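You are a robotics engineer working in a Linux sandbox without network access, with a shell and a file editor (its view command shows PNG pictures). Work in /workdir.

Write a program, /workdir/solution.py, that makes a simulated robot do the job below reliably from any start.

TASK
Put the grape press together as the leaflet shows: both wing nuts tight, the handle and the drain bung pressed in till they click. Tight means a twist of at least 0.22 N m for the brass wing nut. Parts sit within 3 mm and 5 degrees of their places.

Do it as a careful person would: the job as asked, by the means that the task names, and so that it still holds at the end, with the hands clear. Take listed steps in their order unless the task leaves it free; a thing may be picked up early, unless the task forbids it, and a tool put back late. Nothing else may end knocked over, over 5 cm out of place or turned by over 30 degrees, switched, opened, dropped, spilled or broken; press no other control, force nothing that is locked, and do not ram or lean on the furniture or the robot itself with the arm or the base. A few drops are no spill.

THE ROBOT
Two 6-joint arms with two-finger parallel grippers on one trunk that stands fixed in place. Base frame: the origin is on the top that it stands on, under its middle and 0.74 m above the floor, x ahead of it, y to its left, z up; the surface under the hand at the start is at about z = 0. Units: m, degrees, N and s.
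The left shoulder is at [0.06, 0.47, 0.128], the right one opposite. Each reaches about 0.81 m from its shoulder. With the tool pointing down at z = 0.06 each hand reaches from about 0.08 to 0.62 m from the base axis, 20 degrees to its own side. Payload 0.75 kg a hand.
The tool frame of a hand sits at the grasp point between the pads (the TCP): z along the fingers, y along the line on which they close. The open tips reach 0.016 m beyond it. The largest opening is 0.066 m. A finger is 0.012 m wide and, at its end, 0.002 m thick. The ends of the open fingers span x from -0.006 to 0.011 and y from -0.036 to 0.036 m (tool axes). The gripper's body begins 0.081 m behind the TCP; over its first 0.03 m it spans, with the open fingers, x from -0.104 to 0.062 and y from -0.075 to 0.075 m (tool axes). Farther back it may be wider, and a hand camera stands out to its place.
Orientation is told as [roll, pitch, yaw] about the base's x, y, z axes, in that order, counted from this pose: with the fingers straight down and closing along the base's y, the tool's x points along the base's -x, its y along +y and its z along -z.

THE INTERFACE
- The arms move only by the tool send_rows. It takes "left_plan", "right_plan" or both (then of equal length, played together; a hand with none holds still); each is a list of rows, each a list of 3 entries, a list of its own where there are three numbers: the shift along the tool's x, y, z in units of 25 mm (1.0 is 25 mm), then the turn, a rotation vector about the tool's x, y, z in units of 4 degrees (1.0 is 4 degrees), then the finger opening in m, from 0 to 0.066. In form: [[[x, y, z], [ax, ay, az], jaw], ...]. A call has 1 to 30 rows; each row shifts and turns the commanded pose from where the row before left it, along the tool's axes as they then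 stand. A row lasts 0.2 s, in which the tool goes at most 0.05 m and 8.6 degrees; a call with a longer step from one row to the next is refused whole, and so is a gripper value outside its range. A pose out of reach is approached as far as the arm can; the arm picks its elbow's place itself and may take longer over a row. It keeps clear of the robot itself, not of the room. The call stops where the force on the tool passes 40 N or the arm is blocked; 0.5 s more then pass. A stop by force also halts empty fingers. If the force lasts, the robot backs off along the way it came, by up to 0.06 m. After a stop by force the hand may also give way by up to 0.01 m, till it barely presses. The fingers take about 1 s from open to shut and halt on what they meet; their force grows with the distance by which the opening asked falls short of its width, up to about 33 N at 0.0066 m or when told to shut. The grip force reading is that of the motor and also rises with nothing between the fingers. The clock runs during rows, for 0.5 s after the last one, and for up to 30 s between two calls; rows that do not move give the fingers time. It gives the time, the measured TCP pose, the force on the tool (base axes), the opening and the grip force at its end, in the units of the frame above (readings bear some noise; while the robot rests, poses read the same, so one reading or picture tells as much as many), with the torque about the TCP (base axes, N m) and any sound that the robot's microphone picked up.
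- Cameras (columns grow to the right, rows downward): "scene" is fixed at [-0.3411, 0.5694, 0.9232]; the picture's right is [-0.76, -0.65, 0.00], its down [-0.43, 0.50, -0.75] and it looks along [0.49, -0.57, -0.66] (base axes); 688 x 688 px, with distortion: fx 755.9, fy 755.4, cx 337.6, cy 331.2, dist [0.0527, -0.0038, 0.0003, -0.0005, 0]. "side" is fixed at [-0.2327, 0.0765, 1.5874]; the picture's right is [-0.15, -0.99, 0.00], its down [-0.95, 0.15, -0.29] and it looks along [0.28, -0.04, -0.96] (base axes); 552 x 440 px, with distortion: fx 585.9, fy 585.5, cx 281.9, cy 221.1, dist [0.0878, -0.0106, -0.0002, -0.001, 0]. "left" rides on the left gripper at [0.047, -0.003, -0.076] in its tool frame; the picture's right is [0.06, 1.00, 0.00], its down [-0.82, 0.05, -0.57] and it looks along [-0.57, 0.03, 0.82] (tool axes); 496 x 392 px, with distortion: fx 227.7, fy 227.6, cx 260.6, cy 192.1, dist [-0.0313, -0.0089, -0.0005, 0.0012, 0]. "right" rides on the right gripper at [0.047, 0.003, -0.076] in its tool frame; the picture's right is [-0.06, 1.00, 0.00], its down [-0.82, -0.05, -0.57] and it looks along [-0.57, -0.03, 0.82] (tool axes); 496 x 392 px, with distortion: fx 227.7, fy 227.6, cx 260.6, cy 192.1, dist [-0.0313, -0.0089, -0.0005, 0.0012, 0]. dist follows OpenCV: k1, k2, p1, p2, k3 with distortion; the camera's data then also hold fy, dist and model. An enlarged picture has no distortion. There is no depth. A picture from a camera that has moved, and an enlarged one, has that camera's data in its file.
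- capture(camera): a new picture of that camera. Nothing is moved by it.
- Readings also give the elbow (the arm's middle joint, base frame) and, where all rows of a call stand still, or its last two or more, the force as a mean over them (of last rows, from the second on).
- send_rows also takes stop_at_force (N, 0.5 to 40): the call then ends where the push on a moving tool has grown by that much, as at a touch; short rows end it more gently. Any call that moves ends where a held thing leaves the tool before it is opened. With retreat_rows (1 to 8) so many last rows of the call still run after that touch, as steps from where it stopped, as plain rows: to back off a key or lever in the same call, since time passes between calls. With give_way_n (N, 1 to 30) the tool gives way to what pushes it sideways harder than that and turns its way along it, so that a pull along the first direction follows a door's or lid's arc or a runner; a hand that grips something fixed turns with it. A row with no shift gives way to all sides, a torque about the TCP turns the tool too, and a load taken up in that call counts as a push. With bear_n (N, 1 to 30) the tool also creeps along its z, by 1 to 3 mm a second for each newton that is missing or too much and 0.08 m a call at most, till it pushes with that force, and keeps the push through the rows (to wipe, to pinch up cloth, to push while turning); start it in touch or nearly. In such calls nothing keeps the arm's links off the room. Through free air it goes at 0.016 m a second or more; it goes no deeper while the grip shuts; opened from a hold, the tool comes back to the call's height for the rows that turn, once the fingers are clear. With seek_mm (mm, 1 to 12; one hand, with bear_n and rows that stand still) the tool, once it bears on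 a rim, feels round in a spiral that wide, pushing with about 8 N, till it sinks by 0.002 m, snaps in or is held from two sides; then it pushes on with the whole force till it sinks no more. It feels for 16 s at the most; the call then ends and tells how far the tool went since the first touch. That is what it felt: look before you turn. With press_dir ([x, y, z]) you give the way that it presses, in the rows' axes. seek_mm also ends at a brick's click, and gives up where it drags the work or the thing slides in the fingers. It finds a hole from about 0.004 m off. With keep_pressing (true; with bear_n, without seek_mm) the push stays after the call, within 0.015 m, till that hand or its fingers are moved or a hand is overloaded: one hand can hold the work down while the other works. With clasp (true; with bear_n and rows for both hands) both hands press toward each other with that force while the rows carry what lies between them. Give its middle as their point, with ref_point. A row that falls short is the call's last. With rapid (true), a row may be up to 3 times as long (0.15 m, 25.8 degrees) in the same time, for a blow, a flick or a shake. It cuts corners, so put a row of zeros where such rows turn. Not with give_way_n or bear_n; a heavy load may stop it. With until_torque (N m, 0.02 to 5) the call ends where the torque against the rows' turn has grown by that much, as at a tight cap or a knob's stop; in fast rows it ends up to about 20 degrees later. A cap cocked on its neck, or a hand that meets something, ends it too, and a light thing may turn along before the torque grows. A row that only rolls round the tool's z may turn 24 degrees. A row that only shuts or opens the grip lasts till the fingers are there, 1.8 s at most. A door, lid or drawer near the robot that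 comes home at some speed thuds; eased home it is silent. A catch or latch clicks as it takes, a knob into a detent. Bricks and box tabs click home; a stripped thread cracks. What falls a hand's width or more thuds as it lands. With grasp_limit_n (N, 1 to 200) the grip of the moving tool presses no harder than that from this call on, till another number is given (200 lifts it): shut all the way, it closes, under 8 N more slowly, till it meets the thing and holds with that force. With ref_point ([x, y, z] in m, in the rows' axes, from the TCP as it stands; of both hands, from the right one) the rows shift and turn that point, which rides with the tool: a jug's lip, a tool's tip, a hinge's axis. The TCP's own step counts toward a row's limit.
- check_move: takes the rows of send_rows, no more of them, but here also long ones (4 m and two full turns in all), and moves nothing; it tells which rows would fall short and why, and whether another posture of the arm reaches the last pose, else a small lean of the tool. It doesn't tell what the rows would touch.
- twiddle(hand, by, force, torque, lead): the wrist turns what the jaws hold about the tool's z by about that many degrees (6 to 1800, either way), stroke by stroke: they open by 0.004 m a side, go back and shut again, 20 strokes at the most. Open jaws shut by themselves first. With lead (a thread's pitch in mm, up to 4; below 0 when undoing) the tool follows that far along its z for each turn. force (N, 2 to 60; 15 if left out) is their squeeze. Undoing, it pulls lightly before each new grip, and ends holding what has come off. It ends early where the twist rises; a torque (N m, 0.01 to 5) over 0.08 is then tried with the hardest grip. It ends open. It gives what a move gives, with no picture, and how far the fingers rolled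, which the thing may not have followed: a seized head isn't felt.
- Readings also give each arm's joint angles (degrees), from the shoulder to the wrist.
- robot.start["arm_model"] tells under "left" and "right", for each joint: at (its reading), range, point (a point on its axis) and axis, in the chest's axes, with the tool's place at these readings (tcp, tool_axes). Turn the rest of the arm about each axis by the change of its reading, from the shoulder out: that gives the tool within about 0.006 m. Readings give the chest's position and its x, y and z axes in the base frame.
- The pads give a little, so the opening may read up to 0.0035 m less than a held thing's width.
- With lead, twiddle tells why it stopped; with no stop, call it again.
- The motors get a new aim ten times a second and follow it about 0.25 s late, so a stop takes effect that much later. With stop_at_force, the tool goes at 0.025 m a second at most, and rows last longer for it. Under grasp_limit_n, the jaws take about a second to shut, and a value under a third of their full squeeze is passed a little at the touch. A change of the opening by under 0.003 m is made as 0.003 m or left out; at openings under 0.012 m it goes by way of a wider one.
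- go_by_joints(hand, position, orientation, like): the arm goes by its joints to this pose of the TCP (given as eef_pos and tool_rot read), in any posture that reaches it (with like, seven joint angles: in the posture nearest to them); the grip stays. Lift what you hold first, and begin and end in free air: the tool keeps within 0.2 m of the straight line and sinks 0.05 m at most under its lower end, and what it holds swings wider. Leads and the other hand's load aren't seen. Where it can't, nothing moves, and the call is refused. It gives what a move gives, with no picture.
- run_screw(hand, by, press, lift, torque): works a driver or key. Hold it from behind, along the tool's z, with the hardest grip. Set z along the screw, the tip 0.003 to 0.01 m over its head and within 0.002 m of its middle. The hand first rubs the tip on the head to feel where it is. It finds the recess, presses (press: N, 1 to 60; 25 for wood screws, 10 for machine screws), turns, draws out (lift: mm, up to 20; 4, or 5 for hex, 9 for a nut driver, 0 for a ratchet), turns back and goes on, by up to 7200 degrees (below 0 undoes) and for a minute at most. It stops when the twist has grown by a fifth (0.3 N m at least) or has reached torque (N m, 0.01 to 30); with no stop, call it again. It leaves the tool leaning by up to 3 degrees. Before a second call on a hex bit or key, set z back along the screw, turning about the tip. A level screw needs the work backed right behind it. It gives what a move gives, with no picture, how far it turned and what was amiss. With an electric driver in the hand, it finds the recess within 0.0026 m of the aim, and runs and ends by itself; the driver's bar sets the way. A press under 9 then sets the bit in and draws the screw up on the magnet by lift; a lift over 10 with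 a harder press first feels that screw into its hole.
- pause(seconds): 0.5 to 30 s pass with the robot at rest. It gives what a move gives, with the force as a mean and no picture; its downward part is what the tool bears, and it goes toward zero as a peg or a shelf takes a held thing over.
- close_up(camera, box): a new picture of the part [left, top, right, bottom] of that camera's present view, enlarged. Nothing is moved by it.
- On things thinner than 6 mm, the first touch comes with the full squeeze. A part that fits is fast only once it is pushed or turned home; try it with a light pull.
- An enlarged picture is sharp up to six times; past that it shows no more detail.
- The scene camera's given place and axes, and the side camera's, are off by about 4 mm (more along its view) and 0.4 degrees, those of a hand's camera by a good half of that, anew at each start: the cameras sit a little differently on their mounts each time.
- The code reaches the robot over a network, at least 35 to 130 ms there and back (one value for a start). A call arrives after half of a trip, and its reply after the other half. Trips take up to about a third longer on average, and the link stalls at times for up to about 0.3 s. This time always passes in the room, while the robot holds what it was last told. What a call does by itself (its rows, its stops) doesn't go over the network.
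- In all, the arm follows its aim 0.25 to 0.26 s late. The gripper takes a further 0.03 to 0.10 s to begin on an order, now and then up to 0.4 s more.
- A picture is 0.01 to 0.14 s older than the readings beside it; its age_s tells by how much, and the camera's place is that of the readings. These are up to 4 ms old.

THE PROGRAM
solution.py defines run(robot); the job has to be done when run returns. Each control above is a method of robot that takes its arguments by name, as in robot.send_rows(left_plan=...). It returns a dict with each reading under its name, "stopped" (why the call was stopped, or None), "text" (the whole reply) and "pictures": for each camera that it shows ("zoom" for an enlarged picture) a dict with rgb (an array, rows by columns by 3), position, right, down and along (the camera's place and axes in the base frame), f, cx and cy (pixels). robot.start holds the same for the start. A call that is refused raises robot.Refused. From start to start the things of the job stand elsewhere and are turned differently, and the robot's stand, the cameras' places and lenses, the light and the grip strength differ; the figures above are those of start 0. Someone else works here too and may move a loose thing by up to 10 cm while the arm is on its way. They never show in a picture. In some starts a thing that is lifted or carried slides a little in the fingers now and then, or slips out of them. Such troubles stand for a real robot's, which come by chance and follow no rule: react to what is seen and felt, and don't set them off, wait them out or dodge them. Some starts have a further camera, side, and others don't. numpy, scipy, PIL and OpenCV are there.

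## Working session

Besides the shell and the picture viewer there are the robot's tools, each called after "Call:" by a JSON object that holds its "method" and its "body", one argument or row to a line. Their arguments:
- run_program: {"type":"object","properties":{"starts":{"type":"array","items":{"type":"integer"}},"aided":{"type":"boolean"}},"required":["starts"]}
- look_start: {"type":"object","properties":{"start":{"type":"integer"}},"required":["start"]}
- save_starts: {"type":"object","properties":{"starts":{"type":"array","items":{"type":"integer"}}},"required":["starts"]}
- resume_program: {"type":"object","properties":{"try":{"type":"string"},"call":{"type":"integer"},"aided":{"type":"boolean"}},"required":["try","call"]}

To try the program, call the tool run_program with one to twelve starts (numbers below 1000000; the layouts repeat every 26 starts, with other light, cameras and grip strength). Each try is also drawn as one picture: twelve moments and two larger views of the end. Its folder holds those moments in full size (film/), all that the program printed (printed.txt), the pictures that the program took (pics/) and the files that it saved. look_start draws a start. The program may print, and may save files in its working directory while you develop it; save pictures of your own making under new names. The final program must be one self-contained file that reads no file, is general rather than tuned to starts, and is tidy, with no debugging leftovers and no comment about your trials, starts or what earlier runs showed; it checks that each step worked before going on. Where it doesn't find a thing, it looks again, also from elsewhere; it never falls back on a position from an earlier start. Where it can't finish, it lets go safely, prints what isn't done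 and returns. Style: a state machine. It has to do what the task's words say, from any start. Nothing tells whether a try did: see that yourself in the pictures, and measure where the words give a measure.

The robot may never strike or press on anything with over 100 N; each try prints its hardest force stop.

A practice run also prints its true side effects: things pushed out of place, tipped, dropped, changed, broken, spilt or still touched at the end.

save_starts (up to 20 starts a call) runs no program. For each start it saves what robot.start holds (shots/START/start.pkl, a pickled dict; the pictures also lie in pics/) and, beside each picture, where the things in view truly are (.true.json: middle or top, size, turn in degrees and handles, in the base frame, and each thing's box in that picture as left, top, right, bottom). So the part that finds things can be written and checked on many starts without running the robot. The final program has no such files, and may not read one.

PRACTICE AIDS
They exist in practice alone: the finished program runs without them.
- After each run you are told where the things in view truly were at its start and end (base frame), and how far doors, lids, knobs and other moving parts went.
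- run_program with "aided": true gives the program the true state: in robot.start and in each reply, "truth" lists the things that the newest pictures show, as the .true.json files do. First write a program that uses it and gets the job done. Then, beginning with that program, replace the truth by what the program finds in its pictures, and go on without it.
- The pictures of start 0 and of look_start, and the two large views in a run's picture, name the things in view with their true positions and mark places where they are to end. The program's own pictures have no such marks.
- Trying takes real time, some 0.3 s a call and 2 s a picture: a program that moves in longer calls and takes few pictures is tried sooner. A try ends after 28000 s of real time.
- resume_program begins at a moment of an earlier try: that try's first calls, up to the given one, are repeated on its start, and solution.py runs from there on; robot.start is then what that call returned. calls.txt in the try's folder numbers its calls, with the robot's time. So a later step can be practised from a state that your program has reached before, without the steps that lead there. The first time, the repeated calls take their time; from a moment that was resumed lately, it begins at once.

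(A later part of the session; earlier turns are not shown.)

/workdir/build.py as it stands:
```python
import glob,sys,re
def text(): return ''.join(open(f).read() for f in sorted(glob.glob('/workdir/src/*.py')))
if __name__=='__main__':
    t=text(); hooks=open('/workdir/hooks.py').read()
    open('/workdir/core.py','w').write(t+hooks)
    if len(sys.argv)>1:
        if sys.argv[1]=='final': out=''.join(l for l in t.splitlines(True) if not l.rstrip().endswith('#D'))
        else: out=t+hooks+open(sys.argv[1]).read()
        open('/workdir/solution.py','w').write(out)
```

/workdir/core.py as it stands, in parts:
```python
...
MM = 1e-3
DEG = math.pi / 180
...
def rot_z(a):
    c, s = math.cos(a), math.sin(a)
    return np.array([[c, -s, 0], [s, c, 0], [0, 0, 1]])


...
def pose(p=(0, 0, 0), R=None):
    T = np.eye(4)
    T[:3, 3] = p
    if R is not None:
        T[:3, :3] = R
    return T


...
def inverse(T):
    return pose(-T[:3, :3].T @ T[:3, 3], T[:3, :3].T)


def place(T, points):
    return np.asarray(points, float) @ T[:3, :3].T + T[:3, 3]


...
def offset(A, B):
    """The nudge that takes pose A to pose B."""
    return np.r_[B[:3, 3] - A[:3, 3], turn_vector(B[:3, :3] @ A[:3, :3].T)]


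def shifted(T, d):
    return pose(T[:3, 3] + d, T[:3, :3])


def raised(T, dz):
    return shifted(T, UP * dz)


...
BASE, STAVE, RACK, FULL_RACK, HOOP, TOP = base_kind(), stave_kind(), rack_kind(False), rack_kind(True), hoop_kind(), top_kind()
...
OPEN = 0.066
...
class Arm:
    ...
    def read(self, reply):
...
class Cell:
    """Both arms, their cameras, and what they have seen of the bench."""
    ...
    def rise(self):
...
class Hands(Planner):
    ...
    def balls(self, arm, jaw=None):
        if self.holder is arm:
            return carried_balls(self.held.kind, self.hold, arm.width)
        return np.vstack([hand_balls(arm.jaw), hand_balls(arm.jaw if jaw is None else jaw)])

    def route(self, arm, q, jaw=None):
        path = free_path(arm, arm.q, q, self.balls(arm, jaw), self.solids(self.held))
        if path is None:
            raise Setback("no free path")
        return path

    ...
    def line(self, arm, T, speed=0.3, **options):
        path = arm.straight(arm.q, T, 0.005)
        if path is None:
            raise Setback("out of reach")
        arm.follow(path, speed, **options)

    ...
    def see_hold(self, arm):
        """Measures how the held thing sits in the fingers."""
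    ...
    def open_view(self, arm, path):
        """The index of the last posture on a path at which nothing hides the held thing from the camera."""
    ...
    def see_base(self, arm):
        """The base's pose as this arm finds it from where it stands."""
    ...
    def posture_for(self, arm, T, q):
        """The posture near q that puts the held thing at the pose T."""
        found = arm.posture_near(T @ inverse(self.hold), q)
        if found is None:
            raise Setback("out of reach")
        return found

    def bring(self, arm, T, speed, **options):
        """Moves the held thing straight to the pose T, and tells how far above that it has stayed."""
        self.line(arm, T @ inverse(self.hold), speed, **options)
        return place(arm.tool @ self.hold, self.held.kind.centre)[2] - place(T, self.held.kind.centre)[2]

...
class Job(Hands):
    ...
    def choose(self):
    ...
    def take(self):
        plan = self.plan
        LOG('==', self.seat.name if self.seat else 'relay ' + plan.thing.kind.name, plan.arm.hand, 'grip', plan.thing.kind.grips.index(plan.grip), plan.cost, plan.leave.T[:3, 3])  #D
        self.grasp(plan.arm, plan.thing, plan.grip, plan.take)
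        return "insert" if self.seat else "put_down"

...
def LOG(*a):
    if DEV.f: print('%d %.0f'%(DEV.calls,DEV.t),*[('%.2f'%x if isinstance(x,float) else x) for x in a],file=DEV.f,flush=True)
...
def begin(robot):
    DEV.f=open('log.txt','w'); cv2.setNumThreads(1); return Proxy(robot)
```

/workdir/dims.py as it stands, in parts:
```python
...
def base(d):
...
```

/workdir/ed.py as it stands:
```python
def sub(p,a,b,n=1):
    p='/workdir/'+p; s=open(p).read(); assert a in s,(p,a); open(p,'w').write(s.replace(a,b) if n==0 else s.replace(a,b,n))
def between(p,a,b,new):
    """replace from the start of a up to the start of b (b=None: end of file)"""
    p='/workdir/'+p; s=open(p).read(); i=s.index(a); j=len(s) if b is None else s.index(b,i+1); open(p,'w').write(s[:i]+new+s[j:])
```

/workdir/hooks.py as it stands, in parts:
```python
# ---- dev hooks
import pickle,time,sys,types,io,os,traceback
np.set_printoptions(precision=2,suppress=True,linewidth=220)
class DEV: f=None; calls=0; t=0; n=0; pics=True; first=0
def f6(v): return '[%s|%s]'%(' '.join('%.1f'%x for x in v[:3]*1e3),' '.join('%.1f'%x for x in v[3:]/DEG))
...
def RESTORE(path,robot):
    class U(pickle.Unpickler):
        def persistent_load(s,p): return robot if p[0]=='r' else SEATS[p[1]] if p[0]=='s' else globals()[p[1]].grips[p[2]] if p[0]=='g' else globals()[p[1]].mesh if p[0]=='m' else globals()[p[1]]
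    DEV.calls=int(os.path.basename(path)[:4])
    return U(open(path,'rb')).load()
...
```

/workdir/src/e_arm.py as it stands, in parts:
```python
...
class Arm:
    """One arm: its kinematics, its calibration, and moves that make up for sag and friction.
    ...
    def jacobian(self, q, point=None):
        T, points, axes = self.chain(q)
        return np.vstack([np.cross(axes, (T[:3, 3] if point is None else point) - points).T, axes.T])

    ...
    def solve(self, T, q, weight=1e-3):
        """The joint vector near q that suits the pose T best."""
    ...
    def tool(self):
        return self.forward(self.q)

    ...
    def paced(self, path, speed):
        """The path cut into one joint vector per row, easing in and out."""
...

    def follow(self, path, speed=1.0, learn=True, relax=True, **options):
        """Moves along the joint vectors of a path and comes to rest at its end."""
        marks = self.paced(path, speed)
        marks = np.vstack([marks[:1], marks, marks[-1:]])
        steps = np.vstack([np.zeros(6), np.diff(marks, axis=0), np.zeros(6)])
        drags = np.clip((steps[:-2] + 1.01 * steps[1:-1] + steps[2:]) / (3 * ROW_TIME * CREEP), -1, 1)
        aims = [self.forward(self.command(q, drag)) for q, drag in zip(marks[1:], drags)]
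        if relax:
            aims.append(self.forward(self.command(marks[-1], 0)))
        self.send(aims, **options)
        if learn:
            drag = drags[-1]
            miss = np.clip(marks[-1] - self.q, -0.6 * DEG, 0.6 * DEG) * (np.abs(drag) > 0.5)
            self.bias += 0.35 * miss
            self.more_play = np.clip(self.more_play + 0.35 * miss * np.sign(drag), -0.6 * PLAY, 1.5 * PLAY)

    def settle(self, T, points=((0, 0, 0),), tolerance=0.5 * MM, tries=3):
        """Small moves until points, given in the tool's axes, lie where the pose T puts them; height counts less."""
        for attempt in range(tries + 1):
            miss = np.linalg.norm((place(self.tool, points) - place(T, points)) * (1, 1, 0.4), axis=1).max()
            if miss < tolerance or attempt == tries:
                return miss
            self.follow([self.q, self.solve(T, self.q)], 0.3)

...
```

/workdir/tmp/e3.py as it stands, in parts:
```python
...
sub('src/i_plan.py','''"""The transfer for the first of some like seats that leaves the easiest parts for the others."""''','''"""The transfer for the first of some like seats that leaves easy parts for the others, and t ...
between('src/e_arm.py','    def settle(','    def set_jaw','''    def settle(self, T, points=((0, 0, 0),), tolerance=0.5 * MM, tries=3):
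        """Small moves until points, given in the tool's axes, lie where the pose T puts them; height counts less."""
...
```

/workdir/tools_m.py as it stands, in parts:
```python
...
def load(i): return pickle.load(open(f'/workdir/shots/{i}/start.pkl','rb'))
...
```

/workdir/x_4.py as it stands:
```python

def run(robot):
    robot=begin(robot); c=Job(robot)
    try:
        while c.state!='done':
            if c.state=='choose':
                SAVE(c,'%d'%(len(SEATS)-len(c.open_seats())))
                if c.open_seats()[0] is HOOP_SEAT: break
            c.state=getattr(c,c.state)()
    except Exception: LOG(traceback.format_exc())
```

```bash
cd /workdir
for s in 2 4 6 9; do echo "-- $s"; grep -E ' (==|over|gate|more|down|!!)' runs/016_start$s/log.txt | sed -E 's/^[0-9]+ [0-9]+ //; s/\|[^]]*\]/]/; s/== stave ([0-9]+) (.)[a-z]* grip ([0-9]+) .*/\n\1\2\3/' | tr '\n' ' ' | sed 's/  /\n/g' | cut -c1-330; ls runs/016_start$s/s | tail -1; done
```

```text
-- 2
 1r11 over [-0.0 0.6 22.0] gate 18 [0.4 -0.2 12.9] down [0.2 1.8 0.3]
2r4 over [-0.1 -0.7 20.7] gate 18 [0.7 0.8 13.1] down [1.7 2.2 1.1]
3r5 over [-0.6 -0.6 20.6] gate 18 [0.3 1.0 13.3] down [3.1 2.5 3.0]
4r3 over [0.2 0.4 21.1] gate 18 [0.5 1.2 17.9] over [0.4 -0.3 20.8] gate 18 [0.2 -0.9 12.6] down [0.5 -0.7 0.1]
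5r2 over [-0.6 -0.1 22.1] gate 18 [-0.5 0.0 14.0] down [0.3 1.0 -0.1]
6r3 over [-0.6 0.7 21.5] gate 18 [-0.3 -0.0 11.3] down [1.0 2.0 0.8]
7l5 over [-0.6 1.1 21.2] gate 18 [-0.9 0.3 10.3] down [1.7 -3.1 2.0]
8r0 over [0.3 1.7 22.7] gate 18 [-0.3 0.4 13.3] down [0.5 0.7 -1.0]
9r2 over [0.7 1.4 24.3] gate 18 [-0.3 0.3 11.9] down [-0.1 0.9 -0.4]
10r4 over [0.4 0.2 22.0] gate 18 [-0.3 0.7 11.9] down [0.6 3.8 0.6]
11r2 over [-0.1 0.8 21.8] gate 18 [-0.1 -0.1 12.3] down [0.6 1.0 0.2]
12r2 over [0.5 -0.5 21.4] gate 18 [-0.0 0.9 13.7] down [1.3 1.8 0.9] 
0318_12.pkl
-- 4
 1l8 over [-0.0 0.3 20.8] gate 18 [-0.8 0.6 14.1] down [-0.5 -0.1 0.6]
2l3 over [0.4 0.8 21.8] gate 18 [-0.0 0.4 11.6] down [1.1 -1.2 1.3]
3r3 over [-0.2 0.5 21.4] gate 18 [-0.7 -0.3 12.1] down [1.0 0.9 1.1]
4r3 over [0.5 1.0 21.5] gate 18 [0.0 -1.0 12.7] down [0.4 -0.1 -0.1]
5l2 over [-0.8 1.6 21.6] gate 18 [2.4 -2.5 18.2] over [2.0 -2.6 21.9] gate 18 [3.0 -2.8 19.2] over [0.6 0.4 21.3] gate 18 [3.5 -2.9 18.0] over [0.3 0.7 23.0] gate 18 [-0.4 0.4 12.9] down [0.7 -1.7 1.3]
6l2 over [-0.4 0.7 20.2] gate 18 [0.4 -0.3 11.5] down [0.8 -1.2 0.9]
7l3 over [0.2 2.8 20.9] gate 18 [2.7 -3.0 19.5] over [-0.1 -0.5 21.9] gate 18 [0.7 -1.1 13.5] down [1.7 -1.8 1.6]
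8r2 over [0.1 0.3 22.2] gate 18 [0.7 0.4 13.2] down [1.1 1.5 0.3]
9r4 over [-0.2 -0.4 21.5] gate 18 [-0.4 -0.3 12.4] down [-0.1 1.4 0.8]
10r2 over [1.1 1.3 23.1] gate 18 [1.8 3.2 19.2] over [0.8 -0.6 19.2] gate 18 [-0.7 -0.5 13.3] down [0.7 2.6 1.3]
11l2 over [0.3 -0.2 21.3] gate 18 [-0.3 -2.5 14.2] down [-0.2 -3.3 0.4]
12r2 over [-0.2 -0.4 20.7] gate 18 [1.2 0.7 18.5] over [0.3 0.3 22.4] gate 18 [-0.7 0.1 11.5] down [0.9 1.8 0.6] 
0355_12.pkl
-- 6
 1r10 over [0.3 0.1 22.0] gate 18 [-0.4 0.5 15.5] more [0.0 0.8 9.5] down [0.1 1.5 0.3]
2r3 over [-0.0 0.6 22.4] gate 18 [0.4 0.4 12.1] down [3.1 1.7 1.9]
3r9 over [0.0 -0.0 21.1] gate 18 [0.4 -0.3 11.9] down [0.8 0.1 -0.1]
4r5 over [3.5 2.4 23.9] gate 18 [0.5 0.9 17.4] over [-0.2 -0.2 20.5] gate 18 [-0.1 -0.6 11.9] down [-0.2 -0.4 -0.2]
5r2 over [-1.5 -1.2 19.9] gate 18 [-0.0 -0.2 11.7] down [0.7 0.5 -0.1]
6r2 over [0.5 -0.2 21.0] gate 18 [-0.5 0.2 11.8] down [1.8 2.9 2.6]
7r2 over [0.5 0.8 21.4] gate 18 [-0.6 0.3 11.5] down [1.2 1.6 1.1]
8r0 over [-0.3 0.4 21.7] gate 18 [0.2 -0.3 11.7] down [0.5 -0.4 -0.3]
9r2 over [-1.8 1.9 21.5] gate 18 [0.2 -0.2 13.2] down [0.3 -0.1 -0.5]
10r2 over [-0.4 -0.3 21.2] gate 18 [-0.5 -0.5 12.4] down [1.7 2.6 1.8]
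11r2 over [-0.4 1.0 22.1] gate 18 [1.6 2.1 17.8] over [-0.5 -0.3 21.0] gate 18 [-0.5 -1.3 12.1] down [0.3 -0.2 0.3] == relay stave left grip 2 0.05 [0.22 0.
 0.
] down 3.98
12r2 over [-0.2 0.9 21.9] gate 18 [2.3 2.8 18.6] over [0.4 -0.3 21.4] gate 18 [-0.2 0.5 14.3] down [0.3 1.2 -1.1] 
0346_12.pkl
-- 9
== relay beam left grip 2 0.05 [0.46 0.51 0.
] down 2.53
1l11 over [-0.4 0.3 21.6] gate 18 [0.4 0.5 12.4] down [0.6 0.8 -0.1]
2l3 over [-0.3 1.0 19.4] gate 18 [0.1 0.2 12.6] down [1.1 -0.7 0.8]
3l10 over [-0.9 -0.1 21.7] gate 18 [-0.0 -2.3 17.6] over [-0.0 0.2 22.0] gate 18 [-0.5 1.0 11.1] down [-0.9 -1.2 -0.2]
4l3 over [0.7 -0.0 22.3] gate 18 [0.3 -1.9 19.0] over [-0.5 -0.1 20.9] gate 18 [-0.3 -1.9 19.1] over [1.0 -0.1 19.4] gate 18 [1.2 -0.9 18.7] over [-1.5 0.4 20.8] gate 18 [-0.9 -0.7 18.8] over [0.5 -2.3 21.9] gate 18 [-0.2 -2.6 18.9] over [0.2 1.5 18.7] gate 18 [1.0 2.2 15.5] more [-0.1 2.9 5.8] down [0.5 0.5 0.8]
5l0 over [-0.1 0.3 20.3] gate 18 [-0.3 0.8 12.8] down [0.1 0.6 0.5]
6r5 over [-0.9 -1.6 20.0] gate 18 [-0.3 -0.1 12.8] down [1.5 2.1 0.5]
7l2 over [0.4 -0.1 21.2] gate 18 [-0.4 0.7 12.4] down [0.9 -0.1 0.8]
8l2 over [0.7 0.9 19.8] gate 18 [0.2 -1.1 17.9] over [1.0 0.9 21.0] gate 18 [0.5 1.2 13.5] down [0.9 0.0 -0.1]
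9l2 over [0.6 0.1 22.4] gate 18 [0.3 0.5 12.2] down [1.4 0.4 -0.6]
10r5 over [0.6 -0.3 21.2] gate 18 [0.4 1.3 11.8] down [0.5 2.3 0.6]
11r4 over [0.4 0.6 21.7] gate 18 [0.3 1.2 14.0] down [0.3 3.7 0.2]
12r4 over [-0.3 -0.2 23.6] gate 18 [-0.3 0.8 15.6] more [-0.7 0.8 11.3] down [-0.3 1.9 1.4] 
0387_12.pkl
```

```bash
cd /workdir && cat x_steps.py; ls runs | tr '\n' ' '; for d in runs/010* runs/011*; do echo $d; ls $d; done; head -c 2500 runs/010_*/log.txt | head -50
```

```text
import pickle,time
def run(robot):
    c=Cell(robot); c.rise(); arm=c.arms[0]
    out=[]
    robot.go_by_joints(hand='left',position=[.42,.47,.28],orientation=[0,0,0]); robot.pause(seconds=3.)
    Z=[[0,0,0],[0,0,0],OPEN]
    def row(d=(0,0,0),w=(0,0,0)): return [[v/25 for v in d],[v/4 for v in w],OPEN]
    def go(tag,rows):
        r=robot.send_rows(left_plan=rows); arm.read(r)
        out.append((tag,r['t'],arm.reading.copy(),r['left_eef_pos'],r['left_tool_rot'],r['left_force']))
    go('0',[Z])
    for sg in (1,-1):
        for k in range(20): go('rz%d'%sg,[row(w=(0,0,.1*sg))])
    for a in (3,3,3,2,2.5,4,5): go('rzrep',[row(w=(0,0,-a)),Z,row(w=(0,0,a)),Z,Z])
    for k in range(20): go('rzback',[row(w=(0,0,-3)),Z,row(w=(0,0,3.1)),Z,Z])
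    for k in range(16): go('y',[row(d=(0,-10,0)),Z,row(d=(0,10.2,0)),Z,Z])
    for k in range(14): go('ry',[row(w=(0,-3,0)),Z,row(w=(0,3.1,0)),Z,Z])
    pickle.dump(out,open('steps.pkl','wb'))
003_start0 004_start0 005_start0 005_start26 006_start23 006_start5 006_start8 007_start1 007_start4 007_start8 007_start9 008_start0 008_start1 009_start4 010_start4 011_start4 012_start12 012_start14 012_start16 012_start19 012_start2 012_start22 012_start23 012_start3 012_start5 012_start6 012_start7 012_start9 013_start4 014_start4 015_start4 016_start2 016_start4 016_start6 016_start9 runs/010_start4
calls.txt
film
film.png
pics
printed.txt
solution.py
steps.pkl
runs/011_start4
calls.txt
film
film.png
pics
printed.txt
solution.py
steps.pklhead: cannot open 'runs/010_*/log.txt' for reading: No such file or directory
```

```bash
cd /workdir && cat > x_5.py <<'E'

def run(robot):
    robot=begin(robot); c=Cell(robot); c.rise(); arm=c.arms[0]
    robot.go_by_joints(hand='left',position=[.45,.3,.22],orientation=[0,-12,0]); arm.read(robot.pause(seconds=20.))
    def row(d=(0,0,0),w=(0,0,0)): return [[v/25 for v in d],[v/4 for v in w],OPEN]
    T0=arm.tool; out=[]
    def go(tag,rows):
        r=robot.send_rows(left_plan=rows); arm.read(r); a=arm.reading.copy(); r1=robot.pause(seconds=1.5); arm.read(r1); b=arm.reading.copy(); r2=robot.pause(seconds=11.); arm.read(r2)
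        e=offset(np.eye(4),inverse(T0)@arm.tool)
        LOG(tag,'%.2f %.2f %.2f | %.2f %.2f %.2f'%(*e[:3]*1e3,*e[3:]/DEG),r1['left_force'],r2['left_force']); out.append((tag,a,b,arm.reading.copy()))
    go('0',[row()])
    for k in range(9): go('y',[row(d=(0,.25,0))])
    for k in range(9): go('z',[row(d=(0,0,.25))])
    for k in range(7): go('ry',[row(w=(0,.1,0))])
    for k in range(6): go('yback',[row(d=(0,-10,0)),row(),row(d=(0,10.25,0))])
    for k in range(6): go('zback',[row(d=(0,0,-10)),row(),row(d=(0,0,10.25))])
    pickle.dump(out,open('steps.pkl','wb'))
E
python3 build.py x_5.py
```

```text
(no output)
```

Call:
{"method": "resume_program", "body": {
  "try": "016_start4",
  "call": 1
}}

```text
start 4: the program ran to its end; ended at 587 s after 124 calls; force stops 0; side effects: none; picture: runs/017_start4/film.png
truly, at the start (base frame, m): oak stave middle [0.191, 0.203, 0.066], turned -94.0 degrees; oak stave middle [0.243, 0.199, 0.066], turned -94.0 degrees; oak stave middle [0.187, 0.157, 0.066], turned -94.0 degrees; oak stave middle [0.239, 0.153, 0.066], turned -94.0 degrees; oak stave middle [0.184, 0.111, 0.066], turned -94.0 degrees; oak stave middle [0.236, 0.107, 0.066], turned -94.0 degrees; oak stave middle [0.206, -0.203, 0.066], turned -92.0 degrees; oak stave middle [0.258, -0.205, 0.066], turned -92.0 degrees; oak stave middle [0.205, -0.249, 0.066], turned -92.0 degrees; oak stave middle [0.257, -0.251, 0.066], turned -92.0 degrees; oak stave middle [0.203, -0.295, 0.066], turned -92.0 degrees; oak stave middle [0.255, -0.297, 0.066], turned -92.0 degrees; black eared hoop middle [0.411, 0.115, 0.008], turned -82.0 degrees; tinned top hoop middle [0.398, -0.189, 0.01], turned -97.0 degrees; press follower middle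 [0.315, -0.401, 0.042], turned -87.0 degrees; red press beam middle [0.39, 0.488, 0.044], turned -154.0 degrees
truly, at the end (base frame, m): oak stave middle [0.191, 0.203, 0.066], turned -94.0 degrees; oak stave middle [0.243, 0.199, 0.066], turned -94.0 degrees; oak stave middle [0.187, 0.157, 0.066], turned -94.0 degrees; oak stave middle [0.239, 0.153, 0.066], turned -94.0 degrees; oak stave middle [0.184, 0.111, 0.066], turned -94.0 degrees; oak stave middle [0.236, 0.107, 0.066], turned -94.0 degrees; oak stave middle [0.206, -0.203, 0.066], turned -92.0 degrees; oak stave middle [0.258, -0.205, 0.066], turned -92.0 degrees; oak stave middle [0.205, -0.249, 0.066], turned -92.0 degrees; oak stave middle [0.257, -0.251, 0.066], turned -92.0 degrees; oak stave middle [0.203, -0.295, 0.066], turned -92.0 degrees; oak stave middle [0.255, -0.297, 0.066], turned -92.0 degrees; black eared hoop middle [0.411, 0.115, 0.008], turned -82.0 degrees; tinned top hoop middle [0.398, -0.189, 0.01], turned -97.0 degrees; press follower middle [0.315, -0.401, 0.042], turned -87.0 degrees; red press beam middle [0.39, 0.488, 0.044], turned -154.0 degrees
```

```bash
cd /workdir && cut -d' ' -f3- runs/017_start4/log.txt; ./py -c "
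import pickle,numpy as np
np.set_printoptions(precision=2,suppress=True,linewidth=200)
o=pickle.load(open('runs/017_start4/steps.pkl','rb'))
print(np.degrees(o[0][3]))
for t,a,b,c in o: print(t,np.degrees(c-o[0][3]))
" | awk 'NR<28'
```

```text
0 0.15 0.21 -1.33 | 0.10 -0.20 -0.01 [6.3, -4.0, 0.9] [4.5, -2.6, 0.0]
y 0.53 0.83 -2.19 | 0.12 -0.30 0.02 [5.1, -2.1, 0.2] [4.9, -2.7, 0.6]
y 0.36 0.96 -3.00 | 0.22 -0.47 0.00 [3.5, -2.2, 1.2] [2.6, -2.2, -0.1]
y 0.41 1.08 -3.82 | 0.24 -0.56 0.00 [2.8, -1.6, -0.8] [1.5, -0.7, 0.0]
y 0.44 1.28 -4.32 | 0.26 -0.60 -0.01 [2.1, -1.8, 0.0] [1.4, 0.1, -0.5]
y 0.43 1.36 -4.73 | 0.30 -0.66 -0.02 [1.6, -0.4, -0.2] [1.1, 0.0, 0.3]
y 0.25 1.75 -5.17 | 0.30 -0.69 0.01 [-1.0, 0.0, -0.5] [0.7, -0.5, 0.3]
y 0.24 1.78 -5.47 | 0.32 -0.73 0.00 [0.9, -0.4, -1.0] [0.5, -0.6, -0.2]
y 0.26 1.86 -5.69 | 0.32 -0.77 0.01 [0.5, -0.4, -0.1] [0.2, -0.2, -0.7]
y -0.04 2.20 -5.84 | 0.32 -0.76 0.02 [-2.4, 0.8, -2.5] [0.3, -0.7, 0.0]
z 0.06 2.29 -5.76 | 0.31 -0.75 0.02 [0.7, -0.9, -0.1] [0.6, -0.3, -0.4]
z 0.35 2.49 -5.40 | 0.31 -0.72 0.01 [2.3, -1.6, 2.1] [0.6, -0.4, 0.0]
z 0.25 2.68 -5.47 | 0.31 -0.73 0.00 [0.8, -1.0, 0.6] [-0.3, -0.3, 0.5]
z 0.21 2.67 -5.59 | 0.31 -0.77 0.00 [-0.1, -0.5, 0.7] [0.2, 0.1, 0.6]
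z 0.28 2.67 -5.70 | 0.31 -0.77 0.01 [0.4, -0.4, 1.0] [0.3, 0.9, -0.5]
z 0.09 2.98 -5.14 | 0.31 -0.79 -0.02 [2.9, -2.6, 2.2] [-1.0, 1.0, -1.0]
z 0.02 2.77 -5.13 | 0.31 -0.81 -0.00 [-1.5, 0.9, -0.3] [-0.5, 1.5, 0.7]
z 0.03 2.66 -5.13 | 0.31 -0.81 0.05 [-1.7, -0.3, 0.1] [0.6, 0.0, 0.0]
z 0.68 2.87 -4.14 | 0.30 -0.70 0.05 [4.9, -2.3, 4.2] [1.7, -0.5, 1.1]
ry 0.69 2.85 -3.93 | 0.31 -0.71 0.05 [1.0, 0.0, 0.4] [0.4, 0.0, -0.6]
ry 0.68 2.85 -4.02 | 0.31 -0.72 0.05 [1.2, 0.0, -0.2] [-0.2, 0.6, 0.2]
ry 0.65 2.85 -4.05 | 0.31 -0.75 0.06 [0.2, -0.5, -0.1] [-0.5, 0.9, -0.1]
ry 0.65 2.85 -4.05 | 0.31 -0.75 0.06 [0.1, 0.0, 0.5] [0.4, 0.0, -0.1]
ry 0.73 3.01 -5.56 | 0.45 -0.48 0.01 [-7.8, 3.6, -5.1] [-2.3, 1.7, -1.8]
ry 0.39 2.65 -5.61 | 0.44 -0.49 0.07 [-2.1, 1.2, -2.2] [-1.9, 1.8, -0.6]
ry 0.31 2.55 -5.39 | 0.40 -0.49 0.09 [-2.0, 2.1, -0.8] [-0.7, 0.7, -0.2]
yback -0.38 2.64 -4.45 | 0.30 -0.39 -0.02 [5.5, -4.3, 5.4] [1.3, -2.2, 1.9]
yback 0.75 2.67 -3.83 | 0.24 -0.23 0.01 [7.8, -4.6, 4.5] [3.1, -3.0, 0.5]
yback 0.58 2.74 -4.00 | 0.30 -0.31 -0.01 [6.0, -3.7, 5.3] [2.1, -1.8, 1.3]
yback 0.57 3.27 -4.01 | 0.26 -0.30 0.02 [7.0, -3.4, 4.2] [2.6, -1.0, 1.0]
yback 0.65 3.05 -3.44 | 0.23 -0.25 -0.01 [7.4, -4.5, 4.6] [3.1, -1.9, 1.6]
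yback 0.45 3.26 -4.18 | 0.28 -0.28 0.00 [6.3, -3.9, 5.4] [1.2, -1.4, 1.1]
zback 0.31 4.06 -4.23 | 0.40 -0.19 0.39 [5.3, -2.6, 5.8] [1.0, 0.3, 0.9]
zback 0.16 4.43 -4.01 | 0.37 -0.18 0.37 [5.1, -3.6, 5.2] [0.8, -0.5, 0.3]
zback 0.15 4.54 -4.33 | 0.36 -0.14 0.36 [3.6, -1.8, 4.1] [1.9, -0.6, 1.4]
zback -0.19 4.15 -4.44 | 0.40 -0.24 0.38 [4.5, -2.6, 5.5] [1.1, -0.3, 2.2]
zback 0.05 4.25 -3.61 | 0.38 -0.17 0.42 [6.3, -3.5, 4.4] [1.1, 0.3, 1.9]
zback -0.05 4.07 -3.69 | 0.40 -0.19 0.43 [4.2, -2.4, 4.5] [1.8, -1.0, 2.2]
[-26.01   7.    85.79   5.28  78.3  -26.92]
0 [0. 0. 0. 0. 0. 0.]
y [ 0.04 -0.21  0.14  0.02 -0.03  0.07]
y [ 0.06 -0.36  0.2   0.   -0.14  0.08]
y [ 0.05 -0.47  0.2   0.02 -0.12  0.08]
y [ 0.07 -0.54  0.21  0.03 -0.1   0.09]
y [ 0.08 -0.61  0.22  0.01 -0.12  0.1 ]
y [ 0.13 -0.65  0.19  0.01 -0.09  0.18]
y [ 0.13 -0.69  0.19  0.01 -0.09  0.18]
y [ 0.13 -0.73  0.2   0.03 -0.1   0.18]
y [ 0.19 -0.71  0.14  0.01 -0.05  0.27]
z [ 0.2  -0.72  0.16  0.01 -0.05  0.27]
z [ 0.22 -0.76  0.29 -0.   -0.11  0.27]
z [ 0.24 -0.76  0.28  0.01 -0.11  0.29]
z [ 0.23 -0.78  0.29  0.02 -0.13  0.28]
z [ 0.23 -0.8   0.29  0.02 -0.12  0.28]
z [ 0.29 -0.78  0.37  0.02 -0.24  0.3 ]
z [ 0.26 -0.76  0.35  0.03 -0.25  0.29]
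z [ 0.24 -0.76  0.35  0.04 -0.25  0.33]
z [ 0.26 -0.78  0.56 -0.   -0.35  0.33]
ry [ 0.26 -0.78  0.61 -0.   -0.4   0.33]
ry [ 0.26 -0.79  0.6  -0.   -0.4   0.33]
ry [ 0.25 -0.8   0.62  0.01 -0.42  0.33]
ry [ 0.25 -0.8   0.62  0.01 -0.42  0.33]
ry [ 0.38 -0.77  0.26 -0.27  0.06  0.48]
ry [ 0.34 -0.68  0.13 -0.25  0.11  0.52]
ry [ 0.32 -0.64  0.11 -0.2   0.11  0.5 ]
```

```bash
cd /workdir
cat > tmp/e4.py <<'E'
from ed import *
sub('src/e_arm.py','''    def follow(self, path, speed=1.0, learn=True, relax=True, **options):
        """Moves along the joint vectors of a path and comes to rest at its end."""
        marks = self.paced(path, speed)
        marks = np.vstack''','''    def follow(self, path, speed=1.0, **options):
        """Moves along the joint vectors of a path and comes to rest at its end."""
        self.track(self.paced(path, speed), **options)

    def sway_to(self, T, point, sway, twist=0.0, rows=28, period=7):
        """A slow, short move to T, during which a point in the tool's axes circles by `sway` and twists to and fro."""
        J = self.jacobian(self.q, place(self.tool, point))[[0, 1, 2, 5]] * np.array([1, 1, 0.5, 0.1])[:, None]
        share = J.T * np.array([1, 0.002, 0.5, 1, 1, 1])[:, None]
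        phase = np.arange(rows + 1) * 2 * math.pi / period
        size = np.interp(np.linspace(0, 1, rows + 1), [0, 0.1, 0.85, 1], [0, 0.7, 1.2, 0])
        wanted = size * np.array([sway * np.cos(phase), sway * np.sin(phase), 0 * phase, 0.1 * twist * np.sin(0.62 * phase)])
        swaying = share @ np.linalg.solve(J @ share + 1e-4 * np.eye(4), wanted)
        self.track(np.linspace(self.q, self.solve(T, self.q), rows + 1) + swaying.T, learn=False)

    def track(self, marks, learn=True, relax=True, **options):
        """Plays one joint vector per row."""
        marks = np.vstack''')
E
./py tmp/e4.py; ls runs/016_start4/s; cat > x_6.py <<'E'

def run(robot):
    robot=begin(robot); c=RESTORE(glob.glob('/workdir/runs/016_start4/s/*_4.pkl')[0],robot)
    c.choose(); c.take(); arm,stop,seat=c.plan.arm,c.plan.leave,c.seat
    in_base=inverse(c.base.T)@stop.T; path=c.route(arm,stop.lifted); path=path[:c.open_view(arm,path)+1]; look=path[-1]
    DEV.pics=False; n=0
    for k in range(8):
      for sway in (0,1.5,2.5):
        c.go(arm,look); c.see_hold(arm); c.go(arm,c.posture_for(arm,raised(stop.T,seat.lift),stop.lifted))
        goal=c.see_base(arm)@in_base; goal=pose(goal[:3,3],stop.T[:3,:3]); d=rot_z(k*math.pi/4)@X*2*MM
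        err=lambda: f6(offset(goal,arm.tool@c.hold))
        arm.settle(raised(shifted(goal,d),seat.gates[0]+3*MM)@inverse(c.hold),place(c.hold,STAVE.balls[:,:3]),.8*MM); e0=err()
        arm.sway_to(raised(shifted(goal,d),seat.gates[0]-6*MM)@inverse(c.hold),c.hold[:3,3],sway*MM)
        LOG('##',sway,d[:2]*1e3,e0,err(),'IN' if (arm.tool@c.hold-goal)[2,3]<seat.gates[0]-3*MM else '--')
        c.line(arm,raised(arm.tool,.012),.3,learn=False); c.bring(arm,raised(goal,seat.lift),.3,learn=False)
E
sed -i 's/^import pickle,time,sys,types,io,os,traceback/import pickle,time,sys,types,io,os,traceback,glob/' hooks.py; python3 build.py x_6.py
```

```text
0067_0.pkl
0085_1.pkl
0104_2.pkl
0123_3.pkl
0144_4.pkl
0192_5.pkl
0211_6.pkl
0239_7.pkl
0260_8.pkl
0281_9.pkl
0309_10.pkl
0327_11.pkl
0355_12.pkl
```

Call:
{"method": "resume_program", "body": {
  "try": "016_start4",
  "call": 144
}}

```text
start 4: the program ran to its end; ended at 748 s after 252 calls; force stops 0; side effects: gp stave0 is still touched; picture: runs/018_start4/film.png
truly, at the start (base frame, m): oak stave middle [0.191, 0.203, 0.066], turned -94.0 degrees; oak stave middle [0.243, 0.199, 0.066], turned -94.0 degrees; oak stave middle [0.187, 0.157, 0.066], turned -94.0 degrees; oak stave middle [0.239, 0.153, 0.066], turned -94.0 degrees; oak stave middle [0.184, 0.111, 0.066], turned -94.0 degrees; oak stave middle [0.236, 0.107, 0.066], turned -94.0 degrees; oak stave middle [0.206, -0.203, 0.066], turned -92.0 degrees; oak stave middle [0.258, -0.205, 0.066], turned -92.0 degrees; oak stave middle [0.205, -0.249, 0.066], turned -92.0 degrees; oak stave middle [0.257, -0.251, 0.066], turned -92.0 degrees; oak stave middle [0.203, -0.295, 0.066], turned -92.0 degrees; oak stave middle [0.255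, -0.297, 0.066], turned -92.0 degrees; black eared hoop middle [0.411, 0.115, 0.008], turned -82.0 degrees; tinned top hoop middle [0.398, -0.189, 0.01], turned -97.0 degrees; press follower middle [0.315, -0.401, 0.042], turned -87.0 degrees; red press beam middle [0.39, 0.488, 0.044], turned -154.0 degrees
truly, at the end (base frame, m): oak stave middle [0.337, 0.041, 0.097], turned -135.0 degrees; oak stave middle [0.243, 0.199, 0.066], turned -94.0 degrees; oak stave middle [0.187, 0.157, 0.066], turned -94.0 degrees; oak stave middle [0.239, 0.154, 0.066], turned -94.0 degrees; oak stave middle [0.28, 0.056, 0.07], turned -75.0 degrees; oak stave middle [0.31, 0.056, 0.07], turned -105.0 degrees; oak stave middle [0.28, -0.056, 0.07], turned -105.0 degrees; oak stave middle [0.258, -0.205, 0.066], turned -92.0 degrees; oak stave middle [0.205, -0.249, 0.066], turned -92.0 degrees; oak stave middle [0.257, -0.251, 0.066], turned -92.0 degrees; oak stave middle [0.203, -0.295, 0.066], turned -92.0 degrees; oak stave middle [0.31, -0.056, 0.07], turned 105.0 degrees; black eared hoop middle [0.411, 0.115, 0.008], turned -82.0 degrees; tinned top hoop middle [0.398, -0.189, 0.01], turned -97.0 degrees; press follower middle [0.315, -0.401, 0.042], turned -87.0 degrees; red press beam middle [0.39, 0.488, 0.044], turned -154.0 degrees
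```

```bash
cd /workdir && grep -E '##|!!' runs/018_start4/log.txt | cut -d' ' -f3- | sort -s -k2,2; grep hold runs/018_start4/log.txt | cut -d' ' -f5-9 | tr '\n' ' '; tail -3 runs/018_start4/printed.txt | cut -c1-300
```

```text
## 0 [2. 0.] [2.1 -0.1 22.8|-0.0 -0.1 0.1] [2.4 -1.3 18.1|-0.7 -0.5 0.1] --
## 0 [1.41 1.41] [1.2 1.7 20.6|0.0 0.0 0.1] [3.5 -1.0 19.0|-0.6 -0.5 0.1] --
## 0 [0. 2.] [0.5 1.9 21.4|-0.1 -0.1 0.1] [1.6 1.0 18.1|-0.6 -0.6 0.1] --
## 0 [-1.41  1.41] [-0.4 0.6 19.0|0.2 0.0 0.0] [-1.2 1.5 10.5|0.1 0.0 -0.0] IN
## 0 [-2.  0.] [-1.9 -0.2 20.7|0.2 0.1 0.2] [-1.2 0.6 11.0|0.1 -0.2 0.1] IN
## 0 [-1.41 -1.41] [-1.4 -1.0 21.0|0.1 -0.0 -0.0] [-0.8 -1.6 13.7|-0.2 -0.2 -0.0] IN
## 0 [-0. -2.] [-0.5 -1.0 21.9|0.1 0.1 -0.1] [-0.6 -2.4 17.2|-0.2 0.0 -0.1] --
## 0 [ 1.41 -1.41] [1.8 -1.3 21.5|-0.1 -0.1 -0.0] [-0.3 -1.4 14.0|-0.1 0.0 -0.0] IN
## 1.50 [2. 0.] [2.4 -0.5 21.5|-0.1 -0.1 -0.4] [3.1 -1.0 18.2|-0.6 -0.5 0.1] --
## 1.50 [1.41 1.41] [1.0 2.2 19.6|0.3 0.1 -0.0] [3.6 -0.3 19.1|-0.7 -0.6 -0.1] --
## 1.50 [0. 2.] [-1.2 3.3 18.6|0.2 0.2 -0.0] [1.8 0.0 18.1|-0.6 -0.4 -0.1] --
## 1.50 [-1.41  1.41] [-1.8 1.7 20.7|0.1 0.1 -0.0] [-0.8 0.1 14.4|-0.3 -0.2 -0.0] IN
## 1.50 [-2.  0.] [-1.6 -0.3 21.7|-0.1 -0.2 0.2] [1.4 -2.0 17.5|-0.6 -0.7 0.2] --
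## 1.50 [-1.41 -1.41] [-1.6 -2.3 22.7|-0.2 0.0 -0.1] [-1.3 -1.1 14.6|-0.2 -0.0 -0.0] IN
## 1.50 [-0. -2.] [0.5 -3.2 22.5|-0.3 -0.1 0.1] [-0.3 -0.7 13.9|0.1 -0.0 -0.0] IN
## 1.50 [ 1.41 -1.41] [1.0 -1.8 20.0|0.0 0.3 -0.2] [-0.7 -0.6 11.9|0.2 0.3 -0.1] IN
## 2.50 [2. 0.] [2.3 -0.4 20.6|0.0 0.1 -0.2] [3.4 -1.1 17.9|-0.5 -0.4 0.2] --
## 2.50 [1.41 1.41] [1.4 1.7 20.4|0.2 0.0 -0.1] [1.1 0.6 17.9|-0.4 -0.4 -0.1] --
## 2.50 [0. 2.] [1.7 0.0 24.7|-0.3 -0.3 0.1] [3.0 -0.6 19.2|-0.8 -0.6 -0.4] --
## 2.50 [-1.41  1.41] [-1.6 1.2 20.9|-0.2 -0.1 0.1] [-1.2 0.2 15.9|-0.3 -0.2 0.1] --
## 2.50 [-2.  0.] [-1.6 -0.0 20.2|0.2 0.0 0.2] [-2.0 0.4 12.1|0.0 -0.0 0.0] IN
## 2.50 [-1.41 -1.41] [-1.9 -2.1 21.0|-0.1 0.0 -0.1] [-2.1 -0.7 13.7|-0.0 0.0 0.1] IN
## 2.50 [-0. -2.] [-0.5 -2.0 21.9|-0.1 0.0 0.1] [-0.7 -0.7 14.5|0.1 -0.0 -0.1] IN
## 2.50 [ 1.41 -1.41] [1.0 -1.3 20.4|0.1 0.2 0.0] [0.0 -0.8 10.1|0.1 0.2 0.1] IN
[-1.3 -0.2 0.6|0.3 -0.3 0.1] [1.2 1.0 -0.2|-0.5 0.7 0.0] [1.7 -0.1 -0.4|0.0 0.9 0.0] [0.8 0.3 -0.3|-0.2 0.5 0.1] [1.4 0.2 -0.3|-0.1 0.8 -0.1] [1.4 -0.2 -0.4|0.1 0.8 -0.1] [0.8 -0.1 -0.8|0.1 0.5 0.1] [1.4 0.2 -0.4|-0.1 0.8 0.0] [2.4 -0.2 -0.9|0.1 1.3 -0.1] [1.2 0.2 -0.8|-0.1 0.7 0.1] [-1.6 -0.5 0.4|0.3 -0.9 -0.0] [-0.8 -0.1 0.2|0.0 -0.4 0.0] [-1.5 -0.3 0.3|0.2 -0.9 -0.1] [-1.4 0.0 0.3|-0.0 -0.8 0.0] [4.2 0.0 -1.3|-0.0 2.4 -0.1] [-3.0 -0.3 0.7|0.2 -1.7 0.0] [-0.1 0.4 -0.1|-0.2 -0.1 0.0] [-0.9 0.2 0.3|-0.1 -0.4 0.1] [-1.8 0.1 0.3|-0.0 -1.0 0.0] [0.1 -0.0 -0.1|-0.0 0.0 -0.1] [-0.7 -0.3 0.1|0.2 -0.4 0.0] [-1.1 -0.1 0.2|0.1 -0.6 -0.1] [-0.3 -0.2 0.1|0.1 -0.1 -0.0] [-1.4 -0.2 0.2|0.1 -0.8 -0.1] 
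```

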